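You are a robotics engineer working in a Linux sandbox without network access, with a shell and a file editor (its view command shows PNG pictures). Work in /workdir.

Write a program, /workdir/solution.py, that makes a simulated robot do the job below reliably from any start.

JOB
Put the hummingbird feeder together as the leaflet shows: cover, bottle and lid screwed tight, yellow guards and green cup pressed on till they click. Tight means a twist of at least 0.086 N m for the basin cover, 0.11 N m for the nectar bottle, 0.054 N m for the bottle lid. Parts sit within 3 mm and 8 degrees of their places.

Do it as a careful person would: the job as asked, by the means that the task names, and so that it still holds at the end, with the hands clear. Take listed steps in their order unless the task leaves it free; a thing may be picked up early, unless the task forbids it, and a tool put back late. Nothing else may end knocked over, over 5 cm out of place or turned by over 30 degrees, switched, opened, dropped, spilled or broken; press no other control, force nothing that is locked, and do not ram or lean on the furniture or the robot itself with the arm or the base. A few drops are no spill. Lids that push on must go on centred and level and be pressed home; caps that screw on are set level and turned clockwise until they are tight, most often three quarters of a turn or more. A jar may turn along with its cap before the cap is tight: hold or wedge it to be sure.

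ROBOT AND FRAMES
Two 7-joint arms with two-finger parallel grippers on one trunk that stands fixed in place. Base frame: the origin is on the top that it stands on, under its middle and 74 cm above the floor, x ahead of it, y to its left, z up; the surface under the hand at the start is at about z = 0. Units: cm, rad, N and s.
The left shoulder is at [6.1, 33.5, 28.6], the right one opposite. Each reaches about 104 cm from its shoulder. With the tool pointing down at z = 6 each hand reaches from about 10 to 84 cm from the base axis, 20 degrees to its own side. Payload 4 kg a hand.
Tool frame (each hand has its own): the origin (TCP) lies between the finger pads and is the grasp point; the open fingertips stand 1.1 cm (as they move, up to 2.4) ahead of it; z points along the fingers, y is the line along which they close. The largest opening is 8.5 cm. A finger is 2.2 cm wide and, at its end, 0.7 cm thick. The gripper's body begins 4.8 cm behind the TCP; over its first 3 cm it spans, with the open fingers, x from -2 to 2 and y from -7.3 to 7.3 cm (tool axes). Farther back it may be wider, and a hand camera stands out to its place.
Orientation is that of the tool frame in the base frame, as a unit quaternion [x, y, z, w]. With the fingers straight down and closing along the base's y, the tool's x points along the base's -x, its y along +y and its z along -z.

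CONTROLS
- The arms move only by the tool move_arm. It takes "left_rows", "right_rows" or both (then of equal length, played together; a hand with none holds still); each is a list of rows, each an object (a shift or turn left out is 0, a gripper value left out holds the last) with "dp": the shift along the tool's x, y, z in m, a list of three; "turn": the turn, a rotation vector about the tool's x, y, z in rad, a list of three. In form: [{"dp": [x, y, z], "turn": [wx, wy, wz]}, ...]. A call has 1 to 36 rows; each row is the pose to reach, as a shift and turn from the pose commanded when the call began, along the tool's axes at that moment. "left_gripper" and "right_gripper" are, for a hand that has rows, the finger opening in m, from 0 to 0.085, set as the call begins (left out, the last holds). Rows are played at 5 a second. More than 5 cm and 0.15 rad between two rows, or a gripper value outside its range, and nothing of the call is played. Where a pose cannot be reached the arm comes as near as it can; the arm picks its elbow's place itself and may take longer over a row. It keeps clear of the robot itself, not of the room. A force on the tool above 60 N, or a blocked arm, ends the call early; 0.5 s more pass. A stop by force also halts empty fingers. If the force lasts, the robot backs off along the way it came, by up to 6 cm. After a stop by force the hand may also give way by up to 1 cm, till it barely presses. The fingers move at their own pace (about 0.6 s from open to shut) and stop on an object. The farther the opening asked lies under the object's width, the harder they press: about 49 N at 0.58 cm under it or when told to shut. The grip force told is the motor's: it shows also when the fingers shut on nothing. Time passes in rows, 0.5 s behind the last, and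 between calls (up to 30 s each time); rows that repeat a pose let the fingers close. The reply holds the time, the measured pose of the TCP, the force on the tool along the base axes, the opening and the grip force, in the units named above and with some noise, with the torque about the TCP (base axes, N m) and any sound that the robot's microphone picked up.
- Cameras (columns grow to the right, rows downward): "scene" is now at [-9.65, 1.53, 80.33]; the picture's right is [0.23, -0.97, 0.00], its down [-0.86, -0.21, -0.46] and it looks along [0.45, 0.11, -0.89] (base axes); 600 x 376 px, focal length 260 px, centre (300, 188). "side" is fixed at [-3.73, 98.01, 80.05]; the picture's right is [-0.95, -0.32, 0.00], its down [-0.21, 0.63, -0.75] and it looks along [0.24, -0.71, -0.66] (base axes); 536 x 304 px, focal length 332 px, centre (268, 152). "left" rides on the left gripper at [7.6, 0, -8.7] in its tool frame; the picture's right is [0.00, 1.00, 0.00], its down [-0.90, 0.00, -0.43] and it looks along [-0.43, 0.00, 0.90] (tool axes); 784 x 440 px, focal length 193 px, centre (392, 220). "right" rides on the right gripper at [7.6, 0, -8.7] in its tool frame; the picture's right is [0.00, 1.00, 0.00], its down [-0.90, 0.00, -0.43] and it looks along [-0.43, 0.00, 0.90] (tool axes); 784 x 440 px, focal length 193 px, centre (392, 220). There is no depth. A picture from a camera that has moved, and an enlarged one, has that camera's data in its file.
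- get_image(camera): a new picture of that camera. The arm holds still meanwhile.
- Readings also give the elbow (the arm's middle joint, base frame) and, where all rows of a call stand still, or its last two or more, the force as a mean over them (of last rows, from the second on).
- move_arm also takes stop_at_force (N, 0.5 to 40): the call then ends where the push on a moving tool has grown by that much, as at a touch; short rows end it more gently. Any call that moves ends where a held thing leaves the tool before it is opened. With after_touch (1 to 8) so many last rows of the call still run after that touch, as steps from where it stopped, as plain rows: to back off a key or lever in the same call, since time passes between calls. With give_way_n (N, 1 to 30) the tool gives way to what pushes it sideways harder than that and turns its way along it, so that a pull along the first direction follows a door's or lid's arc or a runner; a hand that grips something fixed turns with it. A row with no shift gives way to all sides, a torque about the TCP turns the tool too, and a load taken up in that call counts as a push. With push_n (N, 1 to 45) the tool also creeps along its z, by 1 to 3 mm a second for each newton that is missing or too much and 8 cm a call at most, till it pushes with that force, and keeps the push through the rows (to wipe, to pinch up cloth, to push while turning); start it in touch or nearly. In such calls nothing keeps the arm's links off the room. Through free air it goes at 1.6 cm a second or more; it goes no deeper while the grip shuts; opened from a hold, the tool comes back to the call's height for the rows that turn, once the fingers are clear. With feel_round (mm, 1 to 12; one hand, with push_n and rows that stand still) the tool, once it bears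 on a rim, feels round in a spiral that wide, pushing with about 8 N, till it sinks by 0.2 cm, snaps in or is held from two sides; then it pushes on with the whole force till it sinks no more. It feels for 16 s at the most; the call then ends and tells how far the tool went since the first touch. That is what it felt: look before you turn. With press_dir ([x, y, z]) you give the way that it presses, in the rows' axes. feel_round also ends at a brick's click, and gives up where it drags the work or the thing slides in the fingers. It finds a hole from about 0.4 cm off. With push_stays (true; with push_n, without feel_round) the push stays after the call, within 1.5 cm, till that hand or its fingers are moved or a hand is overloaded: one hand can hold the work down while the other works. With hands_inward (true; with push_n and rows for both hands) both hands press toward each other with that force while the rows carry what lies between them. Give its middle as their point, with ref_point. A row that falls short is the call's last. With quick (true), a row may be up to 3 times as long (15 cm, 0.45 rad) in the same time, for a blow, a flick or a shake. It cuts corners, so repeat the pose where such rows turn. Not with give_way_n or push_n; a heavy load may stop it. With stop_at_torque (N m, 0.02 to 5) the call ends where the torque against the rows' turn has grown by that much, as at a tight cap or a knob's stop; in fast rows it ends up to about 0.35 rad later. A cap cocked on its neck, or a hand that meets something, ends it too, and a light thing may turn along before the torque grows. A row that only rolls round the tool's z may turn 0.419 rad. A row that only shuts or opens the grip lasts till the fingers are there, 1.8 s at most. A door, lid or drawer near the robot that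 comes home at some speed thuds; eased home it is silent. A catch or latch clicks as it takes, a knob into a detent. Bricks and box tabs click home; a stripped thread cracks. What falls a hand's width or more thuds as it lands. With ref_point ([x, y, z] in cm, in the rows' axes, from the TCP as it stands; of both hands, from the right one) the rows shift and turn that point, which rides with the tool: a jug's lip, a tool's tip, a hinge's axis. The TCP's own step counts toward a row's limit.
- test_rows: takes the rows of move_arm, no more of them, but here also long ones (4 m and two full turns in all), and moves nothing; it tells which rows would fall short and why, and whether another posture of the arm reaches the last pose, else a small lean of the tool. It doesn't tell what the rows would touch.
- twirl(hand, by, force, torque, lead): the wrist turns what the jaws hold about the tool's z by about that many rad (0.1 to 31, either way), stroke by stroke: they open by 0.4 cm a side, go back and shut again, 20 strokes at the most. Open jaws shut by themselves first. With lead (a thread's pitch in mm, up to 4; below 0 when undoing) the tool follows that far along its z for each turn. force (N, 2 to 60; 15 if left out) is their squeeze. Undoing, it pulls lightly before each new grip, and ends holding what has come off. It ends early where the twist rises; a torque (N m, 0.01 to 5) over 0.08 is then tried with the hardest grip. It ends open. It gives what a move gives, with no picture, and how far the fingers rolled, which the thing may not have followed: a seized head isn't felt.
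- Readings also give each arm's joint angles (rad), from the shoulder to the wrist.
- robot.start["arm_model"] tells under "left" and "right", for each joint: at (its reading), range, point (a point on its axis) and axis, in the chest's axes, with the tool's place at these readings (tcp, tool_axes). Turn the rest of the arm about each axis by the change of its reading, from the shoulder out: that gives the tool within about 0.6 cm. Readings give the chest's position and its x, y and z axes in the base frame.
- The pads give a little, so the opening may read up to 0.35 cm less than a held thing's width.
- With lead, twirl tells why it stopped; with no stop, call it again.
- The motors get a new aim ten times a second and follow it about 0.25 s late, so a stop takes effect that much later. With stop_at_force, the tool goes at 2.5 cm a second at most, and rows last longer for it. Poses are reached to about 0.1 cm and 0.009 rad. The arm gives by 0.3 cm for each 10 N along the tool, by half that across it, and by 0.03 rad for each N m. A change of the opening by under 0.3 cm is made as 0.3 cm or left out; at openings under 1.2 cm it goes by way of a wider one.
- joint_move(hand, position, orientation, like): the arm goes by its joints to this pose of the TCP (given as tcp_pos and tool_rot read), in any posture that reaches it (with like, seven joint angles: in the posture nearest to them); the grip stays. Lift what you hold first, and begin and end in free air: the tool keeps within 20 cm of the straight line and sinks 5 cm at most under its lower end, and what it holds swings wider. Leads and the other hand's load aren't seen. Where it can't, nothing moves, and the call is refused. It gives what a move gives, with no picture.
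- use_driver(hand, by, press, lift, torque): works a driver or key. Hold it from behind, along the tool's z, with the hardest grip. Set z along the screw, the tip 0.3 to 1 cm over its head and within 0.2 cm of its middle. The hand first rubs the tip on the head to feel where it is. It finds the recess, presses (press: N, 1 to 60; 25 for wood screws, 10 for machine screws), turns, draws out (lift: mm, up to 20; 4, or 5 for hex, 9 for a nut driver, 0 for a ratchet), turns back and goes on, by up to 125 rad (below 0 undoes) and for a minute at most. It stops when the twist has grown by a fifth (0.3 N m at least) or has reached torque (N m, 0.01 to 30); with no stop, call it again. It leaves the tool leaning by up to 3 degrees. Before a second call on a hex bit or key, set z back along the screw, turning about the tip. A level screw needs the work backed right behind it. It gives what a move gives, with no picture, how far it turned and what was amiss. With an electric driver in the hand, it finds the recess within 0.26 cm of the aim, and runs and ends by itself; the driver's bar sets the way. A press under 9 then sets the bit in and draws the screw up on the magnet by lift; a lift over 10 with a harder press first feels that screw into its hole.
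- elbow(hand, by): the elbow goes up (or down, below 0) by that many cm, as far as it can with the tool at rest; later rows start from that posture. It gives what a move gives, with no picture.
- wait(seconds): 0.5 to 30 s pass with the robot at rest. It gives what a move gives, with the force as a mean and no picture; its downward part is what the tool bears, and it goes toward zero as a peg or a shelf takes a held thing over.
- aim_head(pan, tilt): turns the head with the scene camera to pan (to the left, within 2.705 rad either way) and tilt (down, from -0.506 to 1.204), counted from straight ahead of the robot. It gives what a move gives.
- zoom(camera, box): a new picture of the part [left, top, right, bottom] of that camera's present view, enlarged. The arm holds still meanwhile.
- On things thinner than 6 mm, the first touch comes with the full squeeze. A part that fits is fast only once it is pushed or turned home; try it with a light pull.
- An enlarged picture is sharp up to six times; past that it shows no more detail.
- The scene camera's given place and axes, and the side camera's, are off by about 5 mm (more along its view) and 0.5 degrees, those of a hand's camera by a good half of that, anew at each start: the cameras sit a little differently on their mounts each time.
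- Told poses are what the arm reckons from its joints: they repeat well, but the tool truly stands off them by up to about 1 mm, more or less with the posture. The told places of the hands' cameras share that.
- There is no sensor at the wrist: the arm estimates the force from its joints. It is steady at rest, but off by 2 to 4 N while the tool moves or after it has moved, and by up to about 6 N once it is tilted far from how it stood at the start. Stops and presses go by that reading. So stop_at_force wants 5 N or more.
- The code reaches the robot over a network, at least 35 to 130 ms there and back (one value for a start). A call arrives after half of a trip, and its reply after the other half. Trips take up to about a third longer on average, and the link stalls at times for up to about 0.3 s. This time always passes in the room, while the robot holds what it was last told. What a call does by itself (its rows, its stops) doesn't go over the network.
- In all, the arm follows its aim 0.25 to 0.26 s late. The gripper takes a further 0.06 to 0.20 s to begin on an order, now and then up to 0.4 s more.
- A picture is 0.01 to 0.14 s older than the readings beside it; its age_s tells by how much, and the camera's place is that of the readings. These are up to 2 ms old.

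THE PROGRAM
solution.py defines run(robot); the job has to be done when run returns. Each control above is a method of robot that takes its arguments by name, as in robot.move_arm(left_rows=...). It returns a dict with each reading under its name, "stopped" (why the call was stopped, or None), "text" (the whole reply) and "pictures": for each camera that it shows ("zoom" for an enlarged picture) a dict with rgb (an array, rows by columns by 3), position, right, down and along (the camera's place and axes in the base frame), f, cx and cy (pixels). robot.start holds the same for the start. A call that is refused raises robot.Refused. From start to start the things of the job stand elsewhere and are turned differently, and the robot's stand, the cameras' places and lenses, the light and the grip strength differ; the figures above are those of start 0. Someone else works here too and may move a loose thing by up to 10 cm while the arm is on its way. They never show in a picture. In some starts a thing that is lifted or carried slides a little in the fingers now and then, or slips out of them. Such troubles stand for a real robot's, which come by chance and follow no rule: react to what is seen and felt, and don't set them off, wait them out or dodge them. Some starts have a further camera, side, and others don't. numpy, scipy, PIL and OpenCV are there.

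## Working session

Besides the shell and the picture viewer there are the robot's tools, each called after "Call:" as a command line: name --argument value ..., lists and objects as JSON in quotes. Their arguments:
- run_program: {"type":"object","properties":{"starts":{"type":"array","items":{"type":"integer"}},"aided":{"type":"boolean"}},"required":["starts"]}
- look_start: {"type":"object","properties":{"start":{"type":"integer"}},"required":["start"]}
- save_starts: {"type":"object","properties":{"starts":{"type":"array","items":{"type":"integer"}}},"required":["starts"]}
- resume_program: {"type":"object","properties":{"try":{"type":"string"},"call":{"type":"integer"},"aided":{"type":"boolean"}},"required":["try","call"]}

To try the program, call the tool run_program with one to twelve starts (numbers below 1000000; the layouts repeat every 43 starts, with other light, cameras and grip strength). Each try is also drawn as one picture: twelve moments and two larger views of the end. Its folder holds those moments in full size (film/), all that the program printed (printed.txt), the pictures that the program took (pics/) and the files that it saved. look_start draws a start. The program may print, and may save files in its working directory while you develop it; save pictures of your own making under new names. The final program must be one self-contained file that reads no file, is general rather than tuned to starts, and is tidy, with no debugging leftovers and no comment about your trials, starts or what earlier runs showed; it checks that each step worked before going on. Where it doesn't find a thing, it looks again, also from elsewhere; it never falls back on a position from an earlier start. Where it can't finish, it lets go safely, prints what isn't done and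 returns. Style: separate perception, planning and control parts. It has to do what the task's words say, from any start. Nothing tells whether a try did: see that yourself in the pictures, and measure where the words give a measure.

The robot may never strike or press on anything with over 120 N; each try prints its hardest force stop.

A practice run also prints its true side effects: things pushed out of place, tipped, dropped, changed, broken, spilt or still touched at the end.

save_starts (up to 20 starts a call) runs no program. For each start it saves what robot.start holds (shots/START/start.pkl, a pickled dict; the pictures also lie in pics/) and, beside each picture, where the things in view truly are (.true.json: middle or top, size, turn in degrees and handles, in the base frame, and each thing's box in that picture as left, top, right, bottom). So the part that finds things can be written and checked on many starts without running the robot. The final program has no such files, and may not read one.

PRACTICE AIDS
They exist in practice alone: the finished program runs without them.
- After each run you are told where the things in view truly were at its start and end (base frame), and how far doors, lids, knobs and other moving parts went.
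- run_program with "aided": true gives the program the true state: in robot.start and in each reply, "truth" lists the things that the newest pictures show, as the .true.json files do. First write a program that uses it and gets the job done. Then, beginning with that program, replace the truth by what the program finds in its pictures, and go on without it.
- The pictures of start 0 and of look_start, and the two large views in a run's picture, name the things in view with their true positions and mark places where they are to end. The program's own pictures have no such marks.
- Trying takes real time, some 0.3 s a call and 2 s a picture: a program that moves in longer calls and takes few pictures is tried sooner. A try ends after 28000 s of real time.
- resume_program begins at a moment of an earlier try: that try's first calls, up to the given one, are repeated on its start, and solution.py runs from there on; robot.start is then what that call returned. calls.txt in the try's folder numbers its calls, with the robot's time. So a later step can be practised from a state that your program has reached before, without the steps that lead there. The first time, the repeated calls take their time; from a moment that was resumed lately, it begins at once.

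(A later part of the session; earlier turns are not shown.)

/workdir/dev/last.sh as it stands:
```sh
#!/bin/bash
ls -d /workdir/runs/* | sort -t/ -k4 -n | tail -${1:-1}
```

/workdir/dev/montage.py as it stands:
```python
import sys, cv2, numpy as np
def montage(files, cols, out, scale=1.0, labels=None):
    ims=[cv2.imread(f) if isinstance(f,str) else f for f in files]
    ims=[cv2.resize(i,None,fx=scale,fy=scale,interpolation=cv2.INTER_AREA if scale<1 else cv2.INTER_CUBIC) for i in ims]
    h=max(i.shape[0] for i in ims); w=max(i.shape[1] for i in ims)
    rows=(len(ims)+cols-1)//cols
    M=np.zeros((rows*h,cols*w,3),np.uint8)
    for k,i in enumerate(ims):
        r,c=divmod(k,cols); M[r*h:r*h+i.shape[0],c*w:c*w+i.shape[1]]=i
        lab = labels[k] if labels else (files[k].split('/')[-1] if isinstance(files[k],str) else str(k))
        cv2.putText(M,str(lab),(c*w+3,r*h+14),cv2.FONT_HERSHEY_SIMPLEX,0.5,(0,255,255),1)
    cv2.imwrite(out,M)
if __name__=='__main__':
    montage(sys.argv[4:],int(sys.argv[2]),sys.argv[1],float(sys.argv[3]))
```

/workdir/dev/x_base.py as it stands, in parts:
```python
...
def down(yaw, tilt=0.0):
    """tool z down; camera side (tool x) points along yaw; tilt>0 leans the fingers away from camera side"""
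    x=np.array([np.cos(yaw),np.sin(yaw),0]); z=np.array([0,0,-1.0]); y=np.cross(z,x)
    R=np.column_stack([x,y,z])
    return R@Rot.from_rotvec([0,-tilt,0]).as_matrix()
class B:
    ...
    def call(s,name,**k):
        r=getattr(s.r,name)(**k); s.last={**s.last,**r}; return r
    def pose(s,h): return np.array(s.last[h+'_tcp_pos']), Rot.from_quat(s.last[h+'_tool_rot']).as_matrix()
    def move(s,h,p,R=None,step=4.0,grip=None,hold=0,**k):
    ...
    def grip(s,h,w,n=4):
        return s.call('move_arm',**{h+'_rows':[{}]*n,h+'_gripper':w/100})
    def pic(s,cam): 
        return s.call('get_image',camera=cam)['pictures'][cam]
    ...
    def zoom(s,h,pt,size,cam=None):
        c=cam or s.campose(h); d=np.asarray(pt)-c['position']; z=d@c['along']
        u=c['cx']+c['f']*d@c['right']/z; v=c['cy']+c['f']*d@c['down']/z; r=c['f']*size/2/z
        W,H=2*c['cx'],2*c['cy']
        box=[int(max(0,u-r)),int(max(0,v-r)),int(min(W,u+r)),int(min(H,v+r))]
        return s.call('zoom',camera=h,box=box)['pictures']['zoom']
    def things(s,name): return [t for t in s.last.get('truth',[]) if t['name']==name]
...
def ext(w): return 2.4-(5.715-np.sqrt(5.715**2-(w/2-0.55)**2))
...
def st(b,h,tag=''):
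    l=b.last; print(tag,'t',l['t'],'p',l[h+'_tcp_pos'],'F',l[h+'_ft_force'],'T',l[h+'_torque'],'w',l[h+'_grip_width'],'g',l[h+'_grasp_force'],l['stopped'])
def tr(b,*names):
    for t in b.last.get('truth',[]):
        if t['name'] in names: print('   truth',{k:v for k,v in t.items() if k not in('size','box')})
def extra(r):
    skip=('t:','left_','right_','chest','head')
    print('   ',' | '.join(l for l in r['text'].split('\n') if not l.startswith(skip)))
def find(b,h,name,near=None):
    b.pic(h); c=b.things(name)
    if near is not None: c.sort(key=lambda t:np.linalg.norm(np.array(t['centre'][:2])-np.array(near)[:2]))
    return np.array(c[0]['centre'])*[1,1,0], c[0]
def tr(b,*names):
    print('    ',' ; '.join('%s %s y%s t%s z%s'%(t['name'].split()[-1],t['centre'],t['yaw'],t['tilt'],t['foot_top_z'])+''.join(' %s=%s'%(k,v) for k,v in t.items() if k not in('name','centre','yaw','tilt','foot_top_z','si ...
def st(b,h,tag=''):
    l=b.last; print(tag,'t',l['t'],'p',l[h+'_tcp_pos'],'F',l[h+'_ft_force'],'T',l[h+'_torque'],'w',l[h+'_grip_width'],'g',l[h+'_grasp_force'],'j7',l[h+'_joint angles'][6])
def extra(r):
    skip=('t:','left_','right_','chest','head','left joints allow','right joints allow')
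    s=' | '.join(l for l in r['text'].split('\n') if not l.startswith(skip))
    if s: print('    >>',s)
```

View /workdir/view/m.png

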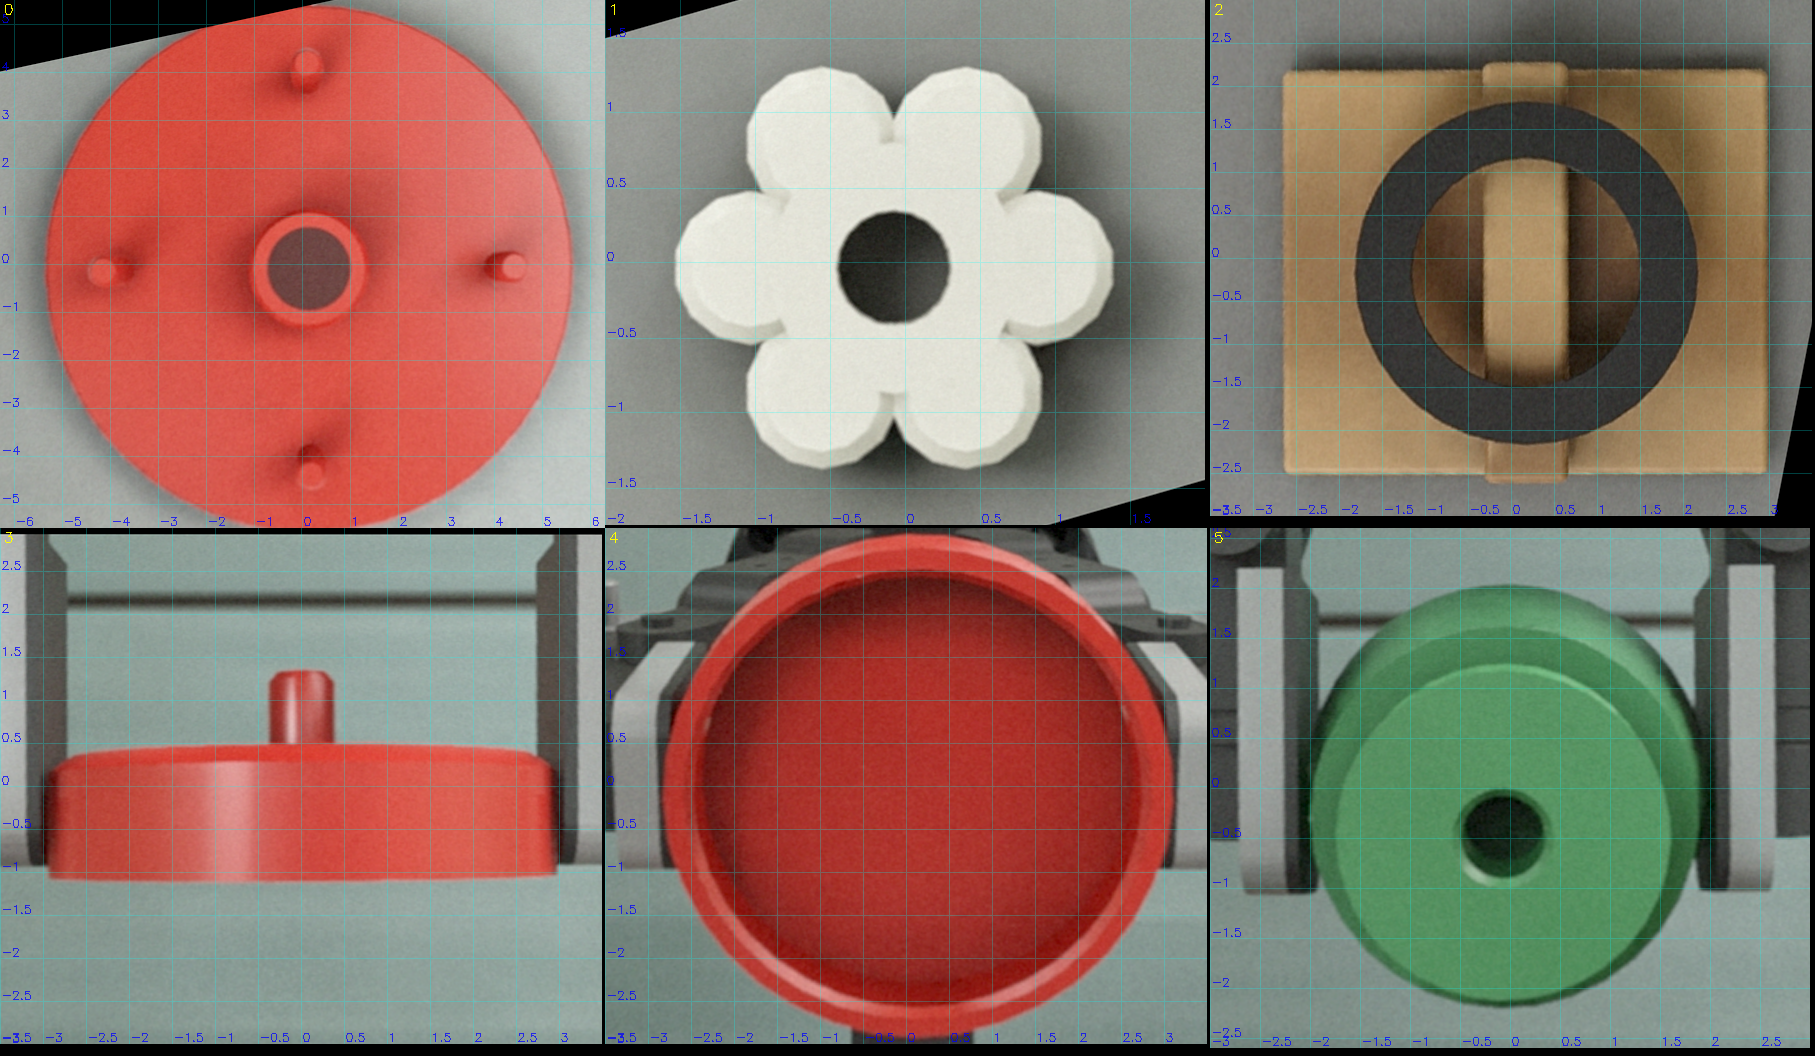

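```bash
cd /workdir
tail -1 runs/011_start0/calls.txt; cat dev/x_base.py > solution.py; cat >> solution.py <<'EOF'
def run(robot):
    b=B(robot); h='left'; o='right'
    b.grip(h,3.8); p,R=b.pose(h); b.move(h,p+[0,0,10])
    C,t=find(b,h,'basin cover'); cy=t['yaw']
    ports=[C+4.3*np.array([np.cos(a),np.sin(a),0]) for a in np.radians(cy+90*np.arange(4))]
    # flower on port 0, off by 0.15
    def pick(name,near,w,tip,yaw=None):
        b.move(h,[near[0],near[1],12],grip=w+1.4); c,t=find(b,h,name,near)
        if yaw is None: yaw=180+(t['yaw']-180+30)%60-30
        R=down(np.radians(yaw)); b.move(h,c+[0,0,6],R); c,t=find(b,h,name,c)
        b.move(h,c+[0,0,tip+ext(w)],R,step=1); b.grip(h,w-0.6,5); b.move(h,c+[0,0,12],R); st(b,h,'got '+name)
        c2,t=find(b,h,name,c); p,_=b.pose(h); return c2-p*[1,1,0]
    def near(name,p):
        c,t=find(b,h,name,p); print('    ',name,np.round(c-p,2)[:2],t['foot_top_z'],t['tilt'],t['yaw'], 'cover',b.things('basin cover')[0]['centre'] if b.things('basin cover') else None)
    for k,nr,off in ((0,[27.4,2.6],0.0),(2,[51,-4.2],0.25)):
        e=pick('port flower',nr,2.7,0.1); print('inhand',np.round(e,2))
        P=ports[k]+[0,off,0]-e; z0=ext(2.7)+0.1
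        b.move(h,P+[0,0,12]); b.move(h,P+[0,0,z0+5.8]); b.zoom(h,ports[k]+[0,0,5.5],7); b.zoom(o,ports[k]+[0,0,5.5],7)
        r=b.move(h,P+[0,0,z0+3.9],step=0.2,stop_at_force=5); st(b,h,'down'); extra(r); near('port flower',ports[k])
        if off:
            r=b.call('move_arm',left_rows=[{}]*3,push_n=8,feel_round=4); st(b,h,'feel'); extra(r); near('port flower',ports[k])
        b.grip(h,3.4); p,_=b.pose(h); b.move(h,p+[0,0,6]); near('port flower',ports[k])
    for k,nr,off in ((0,[27.3,7.9],0.0),(2,[22.5,6.1],0.2)):
        e=pick('bee guard',nr,1.5,0.3,180); print('inhand',np.round(e,2))
        P=ports[k]+[0,off,0]-e; z0=ext(1.5)+0.3
        b.move(h,P+[0,0,12]); b.move(h,P+[0,0,z0+5.8]); b.zoom(h,ports[k]+[0,0,5.5],7); b.zoom(o,ports[k]+[0,0,5.5],7)
        r=b.move(h,P+[0,0,z0+4.0],step=0.2,stop_at_force=5); st(b,h,'down'); extra(r); near('bee guard',ports[k])
        for n in (10,20,30):
            r=b.call('move_arm',left_rows=[{}]*5,push_n=n); st(b,h,'push%d'%n); extra(r); near('bee guard',ports[k])
        b.grip(h,2.3); p,_=b.pose(h); b.move(h,p+[0,0,6]); near('bee guard',ports[k])
    b.zoom(h,C+[0,0,4],14)
EOF
```

```text
85 178.0 s get_image
```

Call:
resume_program --try "011_start0" --call 85 --aided true

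```text
start 0: the program ran to its end; ended at 258 s after 86 calls; force stops 0; side effects: none; picture: runs/012_start0/film.png
truly, at the start (base frame, cm): feeder basin middle [32.6, 19.2, 1.7], turned -111.0 degrees; perch ring middle [36.8, 41.0, 0.5], turned 106.0 degrees; port flower middle [51.0, -4.2, 0.4], turned 167.0 degrees; port flower middle [26.0, -25.6, 0.4], turned -123.0 degrees; port flower middle [52.5, -13.0, 0.4], turned -135.0 degrees; port flower middle [27.4, 2.6, 0.4], turned 2.0 degrees; seal ring middle [43.2, 3.5, 1.5], turned -79.0 degrees; basin cover middle [30.6, 60.6, 1.5], turned 168.0 degrees; bee guard middle [36.5, 8.0, 0.7], turned 98.0 degrees; bee guard middle [22.5, 6.1, 0.7], turned -76.0 degrees; bee guard middle [27.3, 7.9, 0.7], turned 96.0 degrees; nectar bottle middle [46.4, -31.1, 2.6], turned 13.0 degrees; bottle lid middle [39.9, -7.5, 1.2], turned -120.0 degrees; ant moat middle [24.1, -17.0, 2.4], turned 40.0 degrees; drying block middle [43.2, 3.5, 0.7], turned -79.0 degrees; leaflet middle [61.6, 25.0, 13.3], turned -94.0 degrees
truly, at the end (base frame, cm): feeder basin middle [33.2, 18.2, 1.7], turned -95.0 degrees; perch ring middle [33.2, 18.2, 2.1], turned 123.0 degrees; port flower middle [37.7, 18.1, 4.2], turned 166.0 degrees; port flower middle [26.0, -25.6, 0.4], turned -123.0 degrees; port flower middle [52.5, -13.0, 0.4], turned -135.0 degrees; port flower middle [28.9, 18.4, 4.2], turned -8.0 degrees; seal ring middle [43.2, 3.5, 1.5], turned -79.0 degrees; basin cover middle [33.2, 18.2, 4.0], turned 178.0 degrees; bee guard middle [36.5, 8.0, 0.7], turned 98.0 degrees; bee guard middle [35.4, 18.1, 4.5], turned -109.0 degrees; bee guard middle [28.8, 18.4, 5.3], turned 105.0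 degrees; nectar bottle middle [46.4, -31.1, 2.6], turned 13.0 degrees; bottle lid middle [39.9, -7.5, 1.2], turned -120.0 degrees; ant moat middle [24.1, -17.0, 2.4], turned 40.0 degrees; drying block middle [43.2, 3.5, 0.7], turned -79.0 degrees; leaflet middle [61.6, 25.0, 13.3], turned -94.0 degrees
he left tool went since the first touch: [-0.02, -0.23, -1.59] | stopped in row 3 (left hand): it sank and bears again, or is held from two sides; the commanded pose is now the measured one
     port flower [ 0.1  -0.02] [3.8, 4.6] 0 167.0 cover [32.6, 18.2, 4.0]
     port flower [ 0.1  -0.02] [3.8, 4.6] 0 167.0 cover [32.6, 18.2, 4.0]
got bee guard t 224.6 p [27.3, 7.9, 12.02] F [1.2, -1.9, 1.8] T [0.31, 0.31, -0.06] w 1.47 g 37.6 j7 1.566
inhand [0. 0. 0.]
down t 228.7 p [28.32, 18.35, 7.83] F [-1.3, -1.0, 2.0] T [0.18, -0.08, 0.04] w 1.47 g 38.1 j7 1.649
    >> stopped in row 6 (left hand): the force on the tool changed by as much as was asked; the commanded pose now lies on the row's line, as far along as the tool got
     bee guard [-0.    0.02] [5.2, 6.6] 1 96.0 cover [32.7, 18.2, 4.0]
push10 t 230.4 p [28.39, 18.25, 7.32] F [-1.4, -0.6, 10.4] T [0.23, -0.02, 0.13] w 1.47 g 37.6 j7 1.621
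     bee guard [ 0.1  -0.08] [4.7, 6.1] 1 97.0 cover [32.8, 18.2, 4.0]
push20 t 232.0 p [28.37, 18.23, 7.21] F [-2.4, 0.9, 20.6] T [0.24, 0.04, 0.02] w 1.47 g 37.8 j7 1.613
    >> heard: snap
     bee guard [-0.   -0.08] [4.6, 6.0] 1 97.0 cover [32.8, 18.2, 4.0]
push30 t 233.7 p [28.39, 18.23, 6.93] F [-3.3, 0.8, 30.2] T [0.24, 0.01, 0.11] w 1.45 g 36.6 j7 1.597
     bee guard [-0.   -0.08] [4.6, 6.0] 0 106.0 cover [32.8, 18.2, 4.0]
     bee guard [-0.   -0.08] [4.6, 6.0] 0 106.0 cover [32.8, 18.2, 4.0]
got bee guard t 244.3 p [22.46, 6.12, 12.02] F [-0.5, -0.6, 0.1] T [0.12, -0.06, -0.09] w 1.45 g 37.3 j7 1.433
inhand [ 0.04 -0.02  0.  ]
down t 248.7 p [36.95, 18.28, 8.07] F [-0.9, -0.7, 3.0] T [-0.01, -0.02, -0.05] w 1.45 g 37.1 j7 1.876
    >> stopped in row 5 (left hand): the force on the tool changed by as much as was asked; the commanded pose now lies on the row's line, as far along as the tool got
     bee guard [-0.1   0.18] [5.4, 6.8] 0 -76.0 cover [32.8, 18.2, 4.0]
push10 t 250.3 p [36.98, 18.25, 8.06] F [-1.2, 0.7, 10.5] T [-0.06, -0.11, -0.05] w 1.45 g 37.0 j7 1.871
     bee guard [0.   0.08] [5.4, 6.8] 0 -76.0 cover [32.8, 18.2, 4.0]
push20 t 251.9 p [37.09, 18.17, 7.79] F [-0.6, -0.5, 15.2] T [0.14, -0.03, 0.08] w 1.45 g 36.8 j7 1.861
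     bee guard [ 0.1  -0.02] [4.9, 6.8] 17 -71.0 cover [33.0, 18.2, 4.2]
push30 t 254.1 p [37.19, 18.12, 6.94] F [-1.8, -0.5, 26.8] T [0.04, -0.12, 0.11] w 1.45 g 29.0 j7 1.84
     bee guard [ 0.2  -0.02] [4.4, 6.7] 40 -73.0 cover [33.2, 18.2, 4.3]
     bee guard [-1.6  -0.02] [3.8, 5.2] 180 -109.0 cover [33.2, 18.2, 4.0]
```

```bash
cd /workdir; R=$(dev/last.sh); echo $R; head -16 $R/printed.txt; python3 dev/montage.py view/m.png 4 0.6 $(ls $R/pics/*zoom.png|tail -9) $(ls runs/007_start0/pics/*right.png | sed -n '4p')
```

```text
/workdir/runs/012_start0
got port flower t 190.5 p [27.32, 2.74, 11.92] F [-1.1, -1.6, 0.2] T [0.17, -0.06, -0.19] w 2.71 g 46.7 j7 1.452
inhand [-0.12 -0.04  0.  ]
down t 194.6 p [28.52, 18.36, 7.85] F [-0.8, -1.6, 1.1] T [0.13, -0.03, -0.1] w 2.71 g 47.3 j7 1.604
    >> stopped in row 5 (left hand): the force on the tool changed by as much as was asked; the commanded pose now lies on the row's line, as far along as the tool got
     port flower [0.1  0.02] [5.3, 6.1] 0 2.0 cover [32.7, 18.2, 4.0]
     port flower [-0.1  -0.08] [3.8, 4.6] 0 -6.0 cover [32.7, 18.2, 4.0]
got port flower t 205.5 p [50.97, -4.24, 12.03] F [-0.7, -1.7, 1.2] T [0.32, -0.02, -0.02] w 2.71 g 43.4 j7 2.18
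inhand [-0.07 -0.06  0.  ]
down t 210.0 p [37.12, 18.34, 7.85] F [0.4, -1.9, 2.6] T [0.06, 0.13, 0.02] w 2.71 g 42.9 j7 2.033
    >> stopped in row 4 (left hand): the force on the tool changed by as much as was asked; the commanded pose now lies on the row's line, as far along as the tool got
     port flower [0.1  0.18] [5.4, 6.2] 0 167.0 cover [32.7, 18.2, 4.0]
feel t 215.1 p [37.13, 18.09, 6.25] F [-1.3, -0.8, 2.5] T [0.08, -0.08, 0.08] w 2.71 g 42.6 j7 1.993
    >> the left tool went since the first touch: [-0.02, -0.23, -1.59] | stopped in row 3 (left hand): it sank and bears again, or is held from two sides; the commanded pose is now the measured one
     port flower [ 0.1  -0.02] [3.8, 4.6] 0 167.0 cover [32.6, 18.2, 4.0]
     port flower [ 0.1  -0.02] [3.8, 4.6] 0 167.0 cover [32.6, 18.2, 4.0]
got bee guard t 224.6 p [27.3, 7.9, 12.02] F [1.2, -1.9, 1.8] T [0.31, 0.31, -0.06] w 1.47 g 37.6 j7 1.566
```

View /workdir/view/m.png

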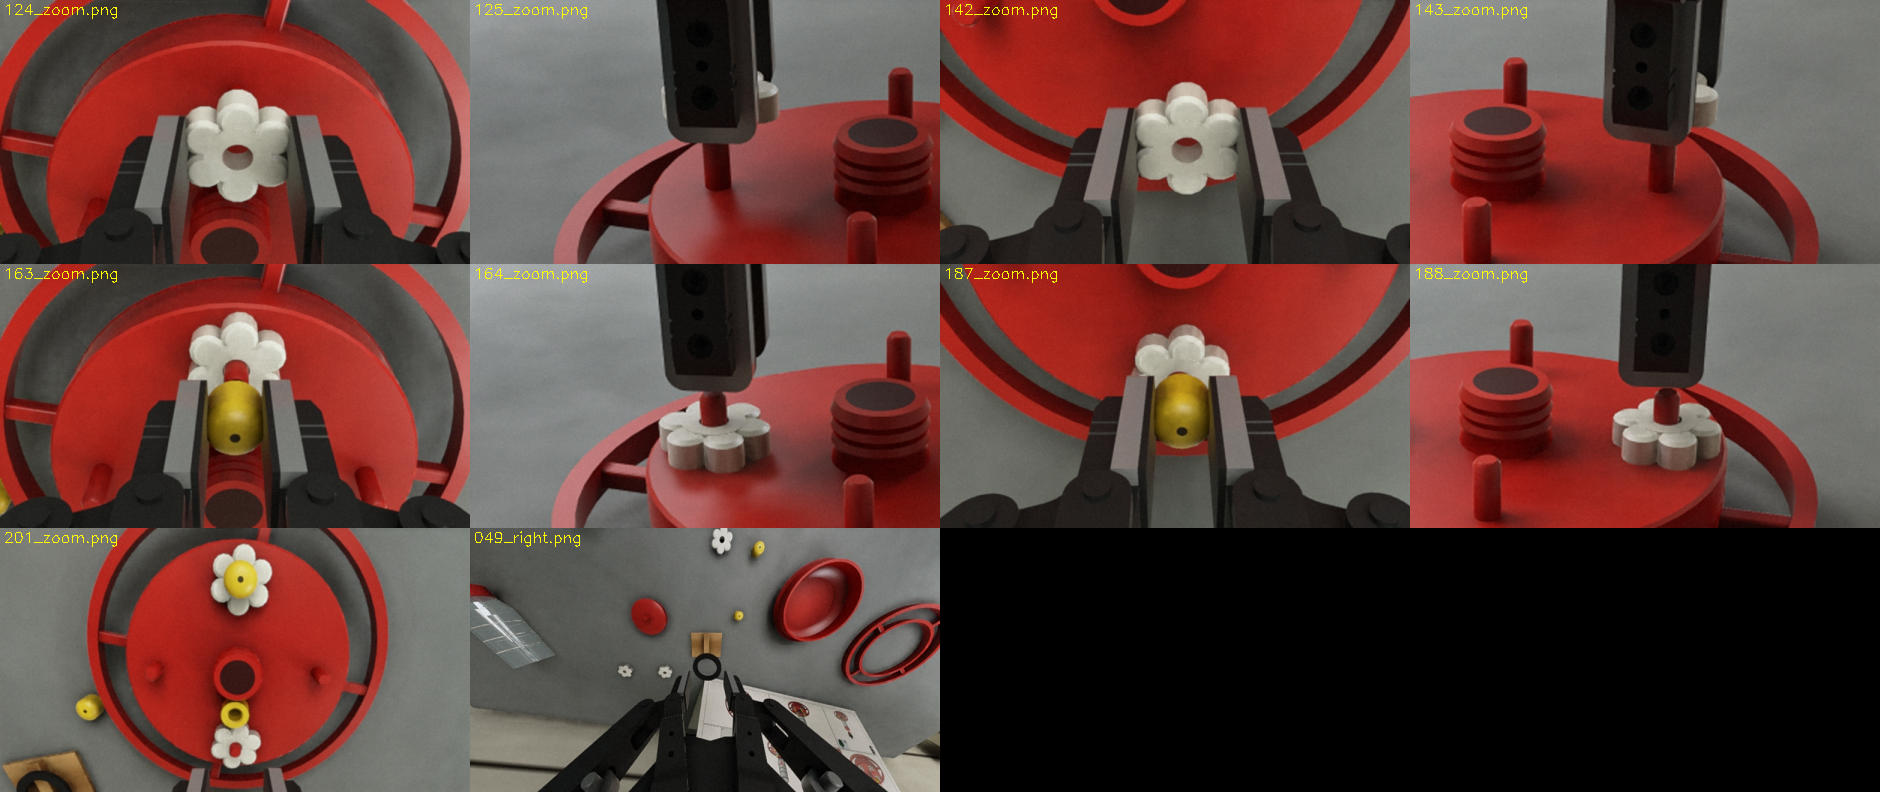

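```bash
cd /workdir
grep -n -E " 23[4-8]\.[0-9] s" runs/012_start0/calls.txt; cat dev/x_base.py > solution.py; cat >> solution.py <<'EOF'
def run(robot):
    b=B(robot); h='left'; o='right'
    b.grip(h,5.4); p,R=b.pose(h); b.move(h,[p[0],p[1],14])
    C,t=find(b,h,'basin cover'); cy=t['yaw']
    b.move(h,[43.2,3.5,12],down(np.radians(191))); c,t=find(b,h,'seal ring'); b.move(h,c+[0,0,7]); c,t=find(b,h,'seal ring')
    b.move(h,c+[0,0,1.1+ext(3.6)],step=1)
    for w in (4.2,3.8,3.5,3.2,2.9):
        b.grip(h,w,5); st(b,h,'w%.1f'%w); b.zoom(h,c+[0,0,1.5],6)
    b.grip(h,4.6); b.grip(h,3.4,5); st(b,h,'again'); b.move(h,c+[0,0,10],step=1.5); b.pic(h); tr(b,'seal ring'); b.zoom(h,b.pose(h)[0]-[0,0,1.9],6)
    R=down(np.radians(cy+45)); b.move(h,C+[0,0,10],R,step=2); c2,t=find(b,h,'seal ring'); tr(b,'seal ring'); e=c2-C
    b.move(h,C-e+[0,0,5.6+2.1]); b.zoom(h,C+[0,0,5.5],7); b.zoom(o,C+[0,0,5.5],7)
    for z in (5.2,4.9,4.6):
        r=b.move(h,C-e+[0,0,z+2.1],step=0.15,stop_at_force=5); st(b,h,'down'); extra(r); b.zoom(h,C+[0,0,5.5],7); b.pic(h); tr(b,'seal ring')
    b.grip(h,4.5); b.move(h,C+[0,0,13]); b.pic(h); tr(b,'seal ring'); b.zoom(h,C+[0,0,4.5],8); b.zoom(o,C+[0,0,4.5],8)
EOF
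```

```text
145:145 236.2 s move_arm
146:146 237.2 s move_arm
147:147 237.3 s get_image
148:148 238.7 s move_arm
149:149 238.7 s get_image
```

Call:
resume_program --try "012_start0" --call 147 --aided true

```text
start 0: the program ran to its end; ended at 278 s after 46 calls; force stops 0; side effects: none; picture: runs/013_start0/film.png
truly, at the start (base frame, cm): feeder basin middle [32.6, 19.2, 1.7], turned -111.0 degrees; perch ring middle [36.8, 41.0, 0.5], turned 106.0 degrees; port flower middle [51.0, -4.2, 0.4], turned 167.0 degrees; port flower middle [26.0, -25.6, 0.4], turned -123.0 degrees; port flower middle [52.5, -13.0, 0.4], turned -135.0 degrees; port flower middle [27.4, 2.6, 0.4], turned 2.0 degrees; seal ring middle [43.2, 3.5, 1.5], turned -79.0 degrees; basin cover middle [30.6, 60.6, 1.5], turned 168.0 degrees; bee guard middle [36.5, 8.0, 0.7], turned 98.0 degrees; bee guard middle [22.5, 6.1, 0.7], turned -76.0 degrees; bee guard middle [27.3, 7.9, 0.7], turned 96.0 degrees; nectar bottle middle [46.4, -31.1, 2.6], turned 13.0 degrees; bottle lid middle [39.9, -7.5, 1.2], turned -120.0 degrees; ant moat middle [24.1, -17.0, 2.4], turned 40.0 degrees; drying block middle [43.2, 3.5, 0.7], turned -79.0 degrees; leaflet middle [61.6, 25.0, 13.3], turned -94.0 degrees
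truly, at the end (base frame, cm): feeder basin middle [32.8, 18.2, 1.7], turned -93.0 degrees; perch ring middle [32.8, 18.2, 2.1], turned 125.0 degrees; port flower middle [37.2, 18.1, 4.2], turned 167.0 degrees; port flower middle [26.0, -25.6, 0.4], turned -123.0 degrees; port flower middle [52.5, -13.0, 0.4], turned -135.0 degrees; port flower middle [28.4, 18.3, 4.2], turned -5.0 degrees; seal ring middle [43.2, 3.4, 1.5], turned -79.0 degrees; basin cover middle [32.8, 18.2, 4.0], turned 179.0 degrees; bee guard middle [36.5, 8.0, 0.7], turned 98.0 degrees; bee guard middle [22.5, 6.1, 0.7], turned -76.0 degrees; bee guard middle [28.4, 18.2, 5.3], turned 106.0 degrees; nectar bottle middle [46.4, -31.1, 2.6], turned 13.0 degrees; bottle lid middle [39.9, -7.5, 1.2], turned -120.0 degrees; ant moat middle [24.1, -17.0, 2.4], turned 40.0 degrees; drying block middle [43.2, 3.5, 0.7], turned -79.0 degrees; leaflet middle [61.6, 25.0, 13.3], turned -94.0 degrees
w4.2 t 246.2 p [43.28, 3.5, 3.31] F [-0.4, -0.3, 1.1] T [0.06, -0.04, 0.07] w 4.23 g 0.1 j7 1.614
w3.8 t 248.0 p [43.28, 3.5, 3.31] F [-0.5, -0.4, 1.0] T [0.07, -0.05, 0.06] w 3.89 g 0.0 j7 1.614
w3.5 t 250.1 p [43.28, 3.5, 3.3] F [-0.5, -0.4, 1.1] T [0.08, -0.05, 0.07] w 3.61 g 0.6 j7 1.614
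w3.2 t 251.9 p [43.28, 3.51, 3.29] F [-0.5, -0.3, 1.2] T [0.06, -0.04, 0.07] w 3.04 g 1.7 j7 1.614
w2.9 t 253.8 p [43.28, 3.51, 3.29] F [-0.3, -0.4, 1.4] T [0.07, -0.03, 0.06] w 2.81 g 2.8 j7 1.614
again t 257.4 p [43.28, 3.51, 3.31] F [-0.5, -0.4, 1.3] T [0.06, -0.06, 0.06] w 3.4 g 0.8 j7 1.614
     ring [43.2, 3.4, 1.5] y-79.0 t0 z[1.3, 1.7]
     ring [43.2, 3.4, 1.5] y-79.0 t0 z[1.3, 1.7]
down t 271.2 p [25.61, 29.45, 8.5] F [-0.8, -1.4, 1.4] T [0.25, -0.13, -0.09] w 3.4 g 0.1 j7 0.784
    >> left hand out of reach, approached as far as the arm can: row 4 (row 4: joint 4 at its end (1 is at the shoulder); short by 0.3 cm and 0.0 rad)
     ring [43.2, 3.4, 1.5] y-79.0 t0 z[1.3, 1.7]
down t 272.7 p [25.47, 29.75, 8.48] F [-0.7, -0.6, 1.9] T [0.03, 0.0, -0.05] w 3.4 g 0.1 j7 0.799
    >> left hand out of reach, approached as far as the arm can: row 4 (row 4: joint 4 at its end (1 is at the shoulder); short by 0.3 cm and 0.0 rad)
     ring [43.2, 3.4, 1.5] y-79.0 t0 z[1.3, 1.7]
down t 274.2 p [25.35, 29.95, 8.41] F [-1.0, -1.4, 1.1] T [0.11, -0.1, -0.01] w 3.4 g 0.1 j7 0.815
    >> left hand out of reach, approached as far as the arm can: row 4 (row 4: joint 4 at its end (1 is at the shoulder); short by 0.3 cm and 0.0 rad)
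     ring [43.2, 3.4, 1.5] y-79.0 t0 z[1.3, 1.7]
     ring [43.2, 3.4, 1.5] y-79.0 t0 z[1.3, 1.7]
```

```bash
cd /workdir; R=$(dev/last.sh); echo $R; python3 dev/montage.py view/m.png 4 0.6 $(ls $R/pics/*zoom.png|tail -13)
```

```text
/workdir/runs/013_start0
```

View /workdir/view/m.png

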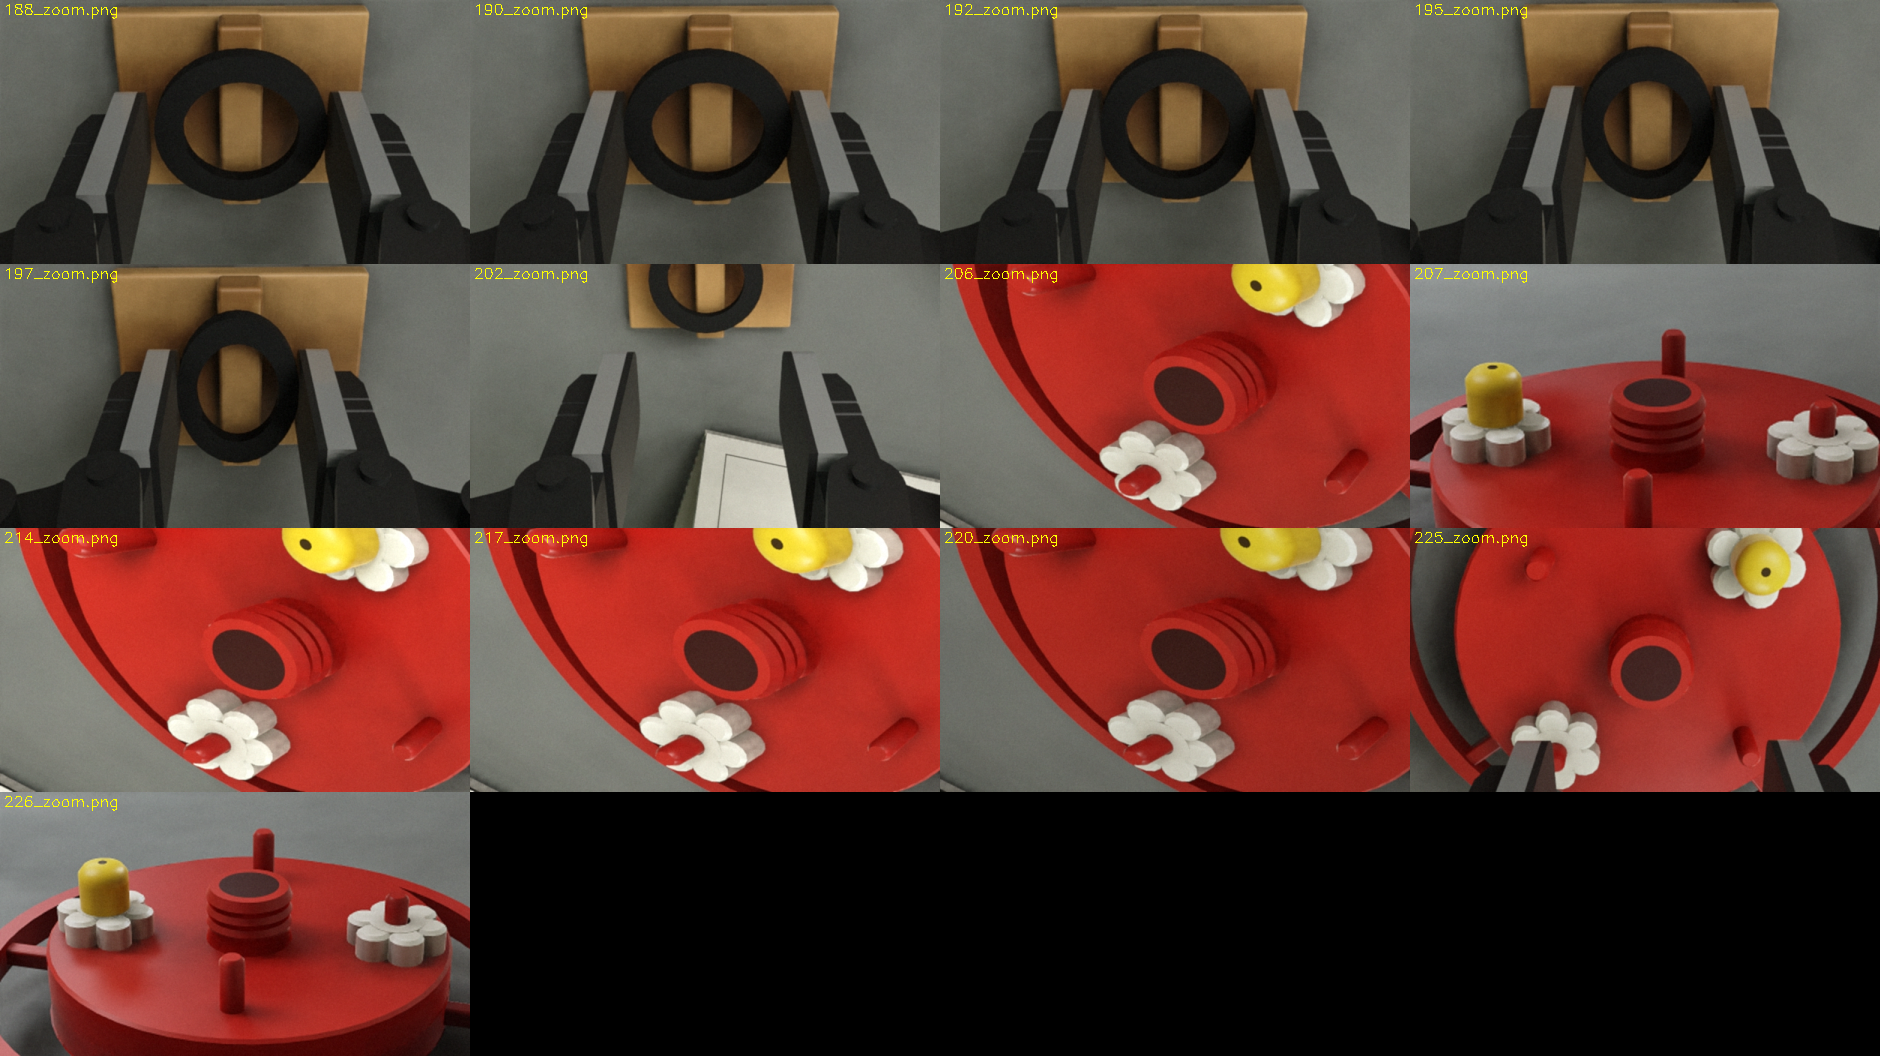

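```bash
cd /workdir; cat dev/x_base.py > solution.py; cat >> solution.py <<'EOF'
def run(robot):
    b=B(robot); h='left'; o='right'
    b.grip(h,4.8); p,R=b.pose(h); b.move(h,[p[0],p[1],14])
    C,t=find(b,h,'basin cover'); cy=t['yaw']
    b.move(h,[43.2,3.5,12],down(np.radians(191))); c,t=find(b,h,'seal ring'); b.move(h,c+[0,0,7]); c,t=find(b,h,'seal ring')
    b.move(h,c+[0,0,1.1+ext(4.8)],step=1); b.move(h,c+[0,0,ext(4.8)],step=0.2,stop_at_force=5); print('base top',b.pose(h)[0][2]-ext(4.8))
    z=b.pose(h)[0][2]-ext(4.8)+0.1+ext(3.4)
    for w in (3.6,3.2):
        b.move(h,c+[0,0,z]); b.grip(h,w,5); st(b,h,'w%.1f'%w); b.move(h,c+[0,0,z+0.6],step=0.3)
        for i in range(3):
            b.pic(h); print(b.last['t'],b.last[h+'_grasp_force'],end=''); tr(b,'seal ring'); b.call('wait',seconds=3)
        if w>3.3: b.move(h,c+[0,0,z]); b.grip(h,4.8)
    b.move(h,c+[0,0,10],step=1.5); b.pic(h); tr(b,'seal ring'); b.zoom(h,b.pose(h)[0]-[0,0,1.9],6)
    R=down(np.radians(cy+45)); b.move(h,C+[0,0,10],R,step=2); c2,t=find(b,h,'seal ring'); tr(b,'seal ring'); e=c2-C
    if np.linalg.norm(e)>1: return
    dz=b.pose(h)[0][2]-t['foot_top_z'][0]
    b.move(h,C-e+[0,0,5.6+dz]); b.zoom(h,C+[0,0,5.5],7); b.zoom(o,C+[0,0,5.5],7)
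    for z in (5.2,4.9,4.7):
        r=b.move(h,C-e+[0,0,z+dz],step=0.15,stop_at_force=5); st(b,h,'down'); extra(r); b.zoom(h,C+[0,0,5.5],7); b.pic(h); tr(b,'seal ring')
    b.grip(h,4.5); b.move(h,C+[0,0,13]); b.pic(h); tr(b,'seal ring'); b.zoom(h,C+[0,0,4.5],8); b.zoom(o,C+[0,0,4.5],8)
EOF
```

```text
(no output)
```

Call:
resume_program --try "012_start0" --call 147 --aided true

```text
start 0: the program ran to its end; ended at 291 s after 51 calls; force stops 0; side effects: none; picture: runs/014_start0/film.png
truly, at the start (base frame, cm): feeder basin middle [32.6, 19.2, 1.7], turned -111.0 degrees; perch ring middle [36.8, 41.0, 0.5], turned 106.0 degrees; port flower middle [51.0, -4.2, 0.4], turned 167.0 degrees; port flower middle [26.0, -25.6, 0.4], turned -123.0 degrees; port flower middle [52.5, -13.0, 0.4], turned -135.0 degrees; port flower middle [27.4, 2.6, 0.4], turned 2.0 degrees; seal ring middle [43.2, 3.5, 1.5], turned -79.0 degrees; basin cover middle [30.6, 60.6, 1.5], turned 168.0 degrees; bee guard middle [36.5, 8.0, 0.7], turned 98.0 degrees; bee guard middle [22.5, 6.1, 0.7], turned -76.0 degrees; bee guard middle [27.3, 7.9, 0.7], turned 96.0 degrees; nectar bottle middle [46.4, -31.1, 2.6], turned 13.0 degrees; bottle lid middle [39.9, -7.5, 1.2], turned -120.0 degrees; ant moat middle [24.1, -17.0, 2.4], turned 40.0 degrees; drying block middle [43.2, 3.5, 0.7], turned -79.0 degrees; leaflet middle [61.6, 25.0, 13.3], turned -94.0 degrees
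truly, at the end (base frame, cm): feeder basin middle [32.7, 18.3, 1.7], turned -93.0 degrees; perch ring middle [32.7, 18.2, 2.1], turned 125.0 degrees; port flower middle [37.2, 18.2, 4.2], turned 167.0 degrees; port flower middle [26.0, -25.6, 0.4], turned -123.0 degrees; port flower middle [52.5, -13.0, 0.4], turned -135.0 degrees; port flower middle [28.3, 18.3, 4.2], turned -5.0 degrees; seal ring middle [32.8, 18.2, 5.1], turned -43.0 degrees; basin cover middle [32.7, 18.3, 4.0], turned 180.0 degrees; bee guard middle [36.5, 8.0, 0.7], turned 98.0 degrees; bee guard middle [22.5, 6.1, 0.7], turned -76.0 degrees; bee guard middle [28.3, 18.3, 5.3], turned 106.0 degrees; nectar bottle middle [46.4, -31.1, 2.6], turned 13.0 degrees; bottle lid middle [39.9, -7.5, 1.2], turned -120.0 degrees; ant moat middle [24.1, -17.0, 2.4], turned 40.0 degrees; drying block middle [43.2, 3.5, 0.7], turned -79.0 degrees; leaflet middle [61.6, 25.0, 13.3], turned -94.0 degrees
base top 0.4877155613931312
w3.6 t 249.2 p [43.2, 3.5, 2.85] F [-0.9, -1.3, 0.8] T [0.14, 0.0, -0.01] w 3.4 g 0.9 j7 1.604
250.3 1.0     ring [43.3, 3.5, 1.5] y-79.0 t0 z[1.3, 1.7]
253.9 1.3     ring [43.3, 3.5, 1.5] y-79.0 t0 z[1.3, 1.7]
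257.6 0.5     ring [43.3, 3.5, 1.5] y-79.0 t0 z[1.3, 1.7]
w3.2 t 266.3 p [43.16, 3.58, 2.82] F [-0.6, -1.0, 2.2] T [0.17, -0.19, -0.01] w 3.24 g 1.2 j7 1.604
267.4 0.8     ring [43.3, 3.5, 2.2] y-79.0 t0 z[2.0, 2.4]
271.1 0.7     ring [43.2, 3.5, 2.2] y-79.0 t0 z[2.0, 2.4]
274.7 1.6     ring [43.2, 3.5, 2.2] y-79.0 t0 z[2.0, 2.4]
     ring [43.3, 3.4, 8.8] y-79.0 t0 z[8.6, 9.0]
     ring [32.8, 18.2, 8.6] y-46.0 t0 z[8.4, 8.9]
down t 285.1 p [32.87, 18.17, 6.84] F [-0.6, -0.3, 0.9] T [0.01, -0.03, 0.01] w 3.29 g 1.3 j7 1.175
     ring [32.9, 18.1, 5.6] y-45.0 t4 z[5.3, 6.0]
down t 286.9 p [32.77, 18.26, 6.53] F [-1.0, 0.1, 1.4] T [-0.06, 0.11, -0.11] w 3.63 g 28.8 j7 1.155
     ring [32.8, 18.2, 5.5] y-44.0 t6 z[5.1, 6.0]
down t 288.1 p [32.83, 18.19, 6.36] F [-0.5, 1.0, 4.3] T [-0.06, 0.12, -0.08] w 4.0 g 48.9 j7 1.147
     ring [32.8, 18.1, 5.4] y-44.0 t6 z[5.0, 5.8]
     ring [32.8, 18.2, 5.1] y-43.0 t20 z[4.2, 6.0]
```

```bash
cd /workdir; R=$(dev/last.sh); echo $R; python3 dev/montage.py view/m.png 4 0.6 $(ls $R/pics/*zoom.png|tail -8)
```

```text
/workdir/runs/014_start0
```

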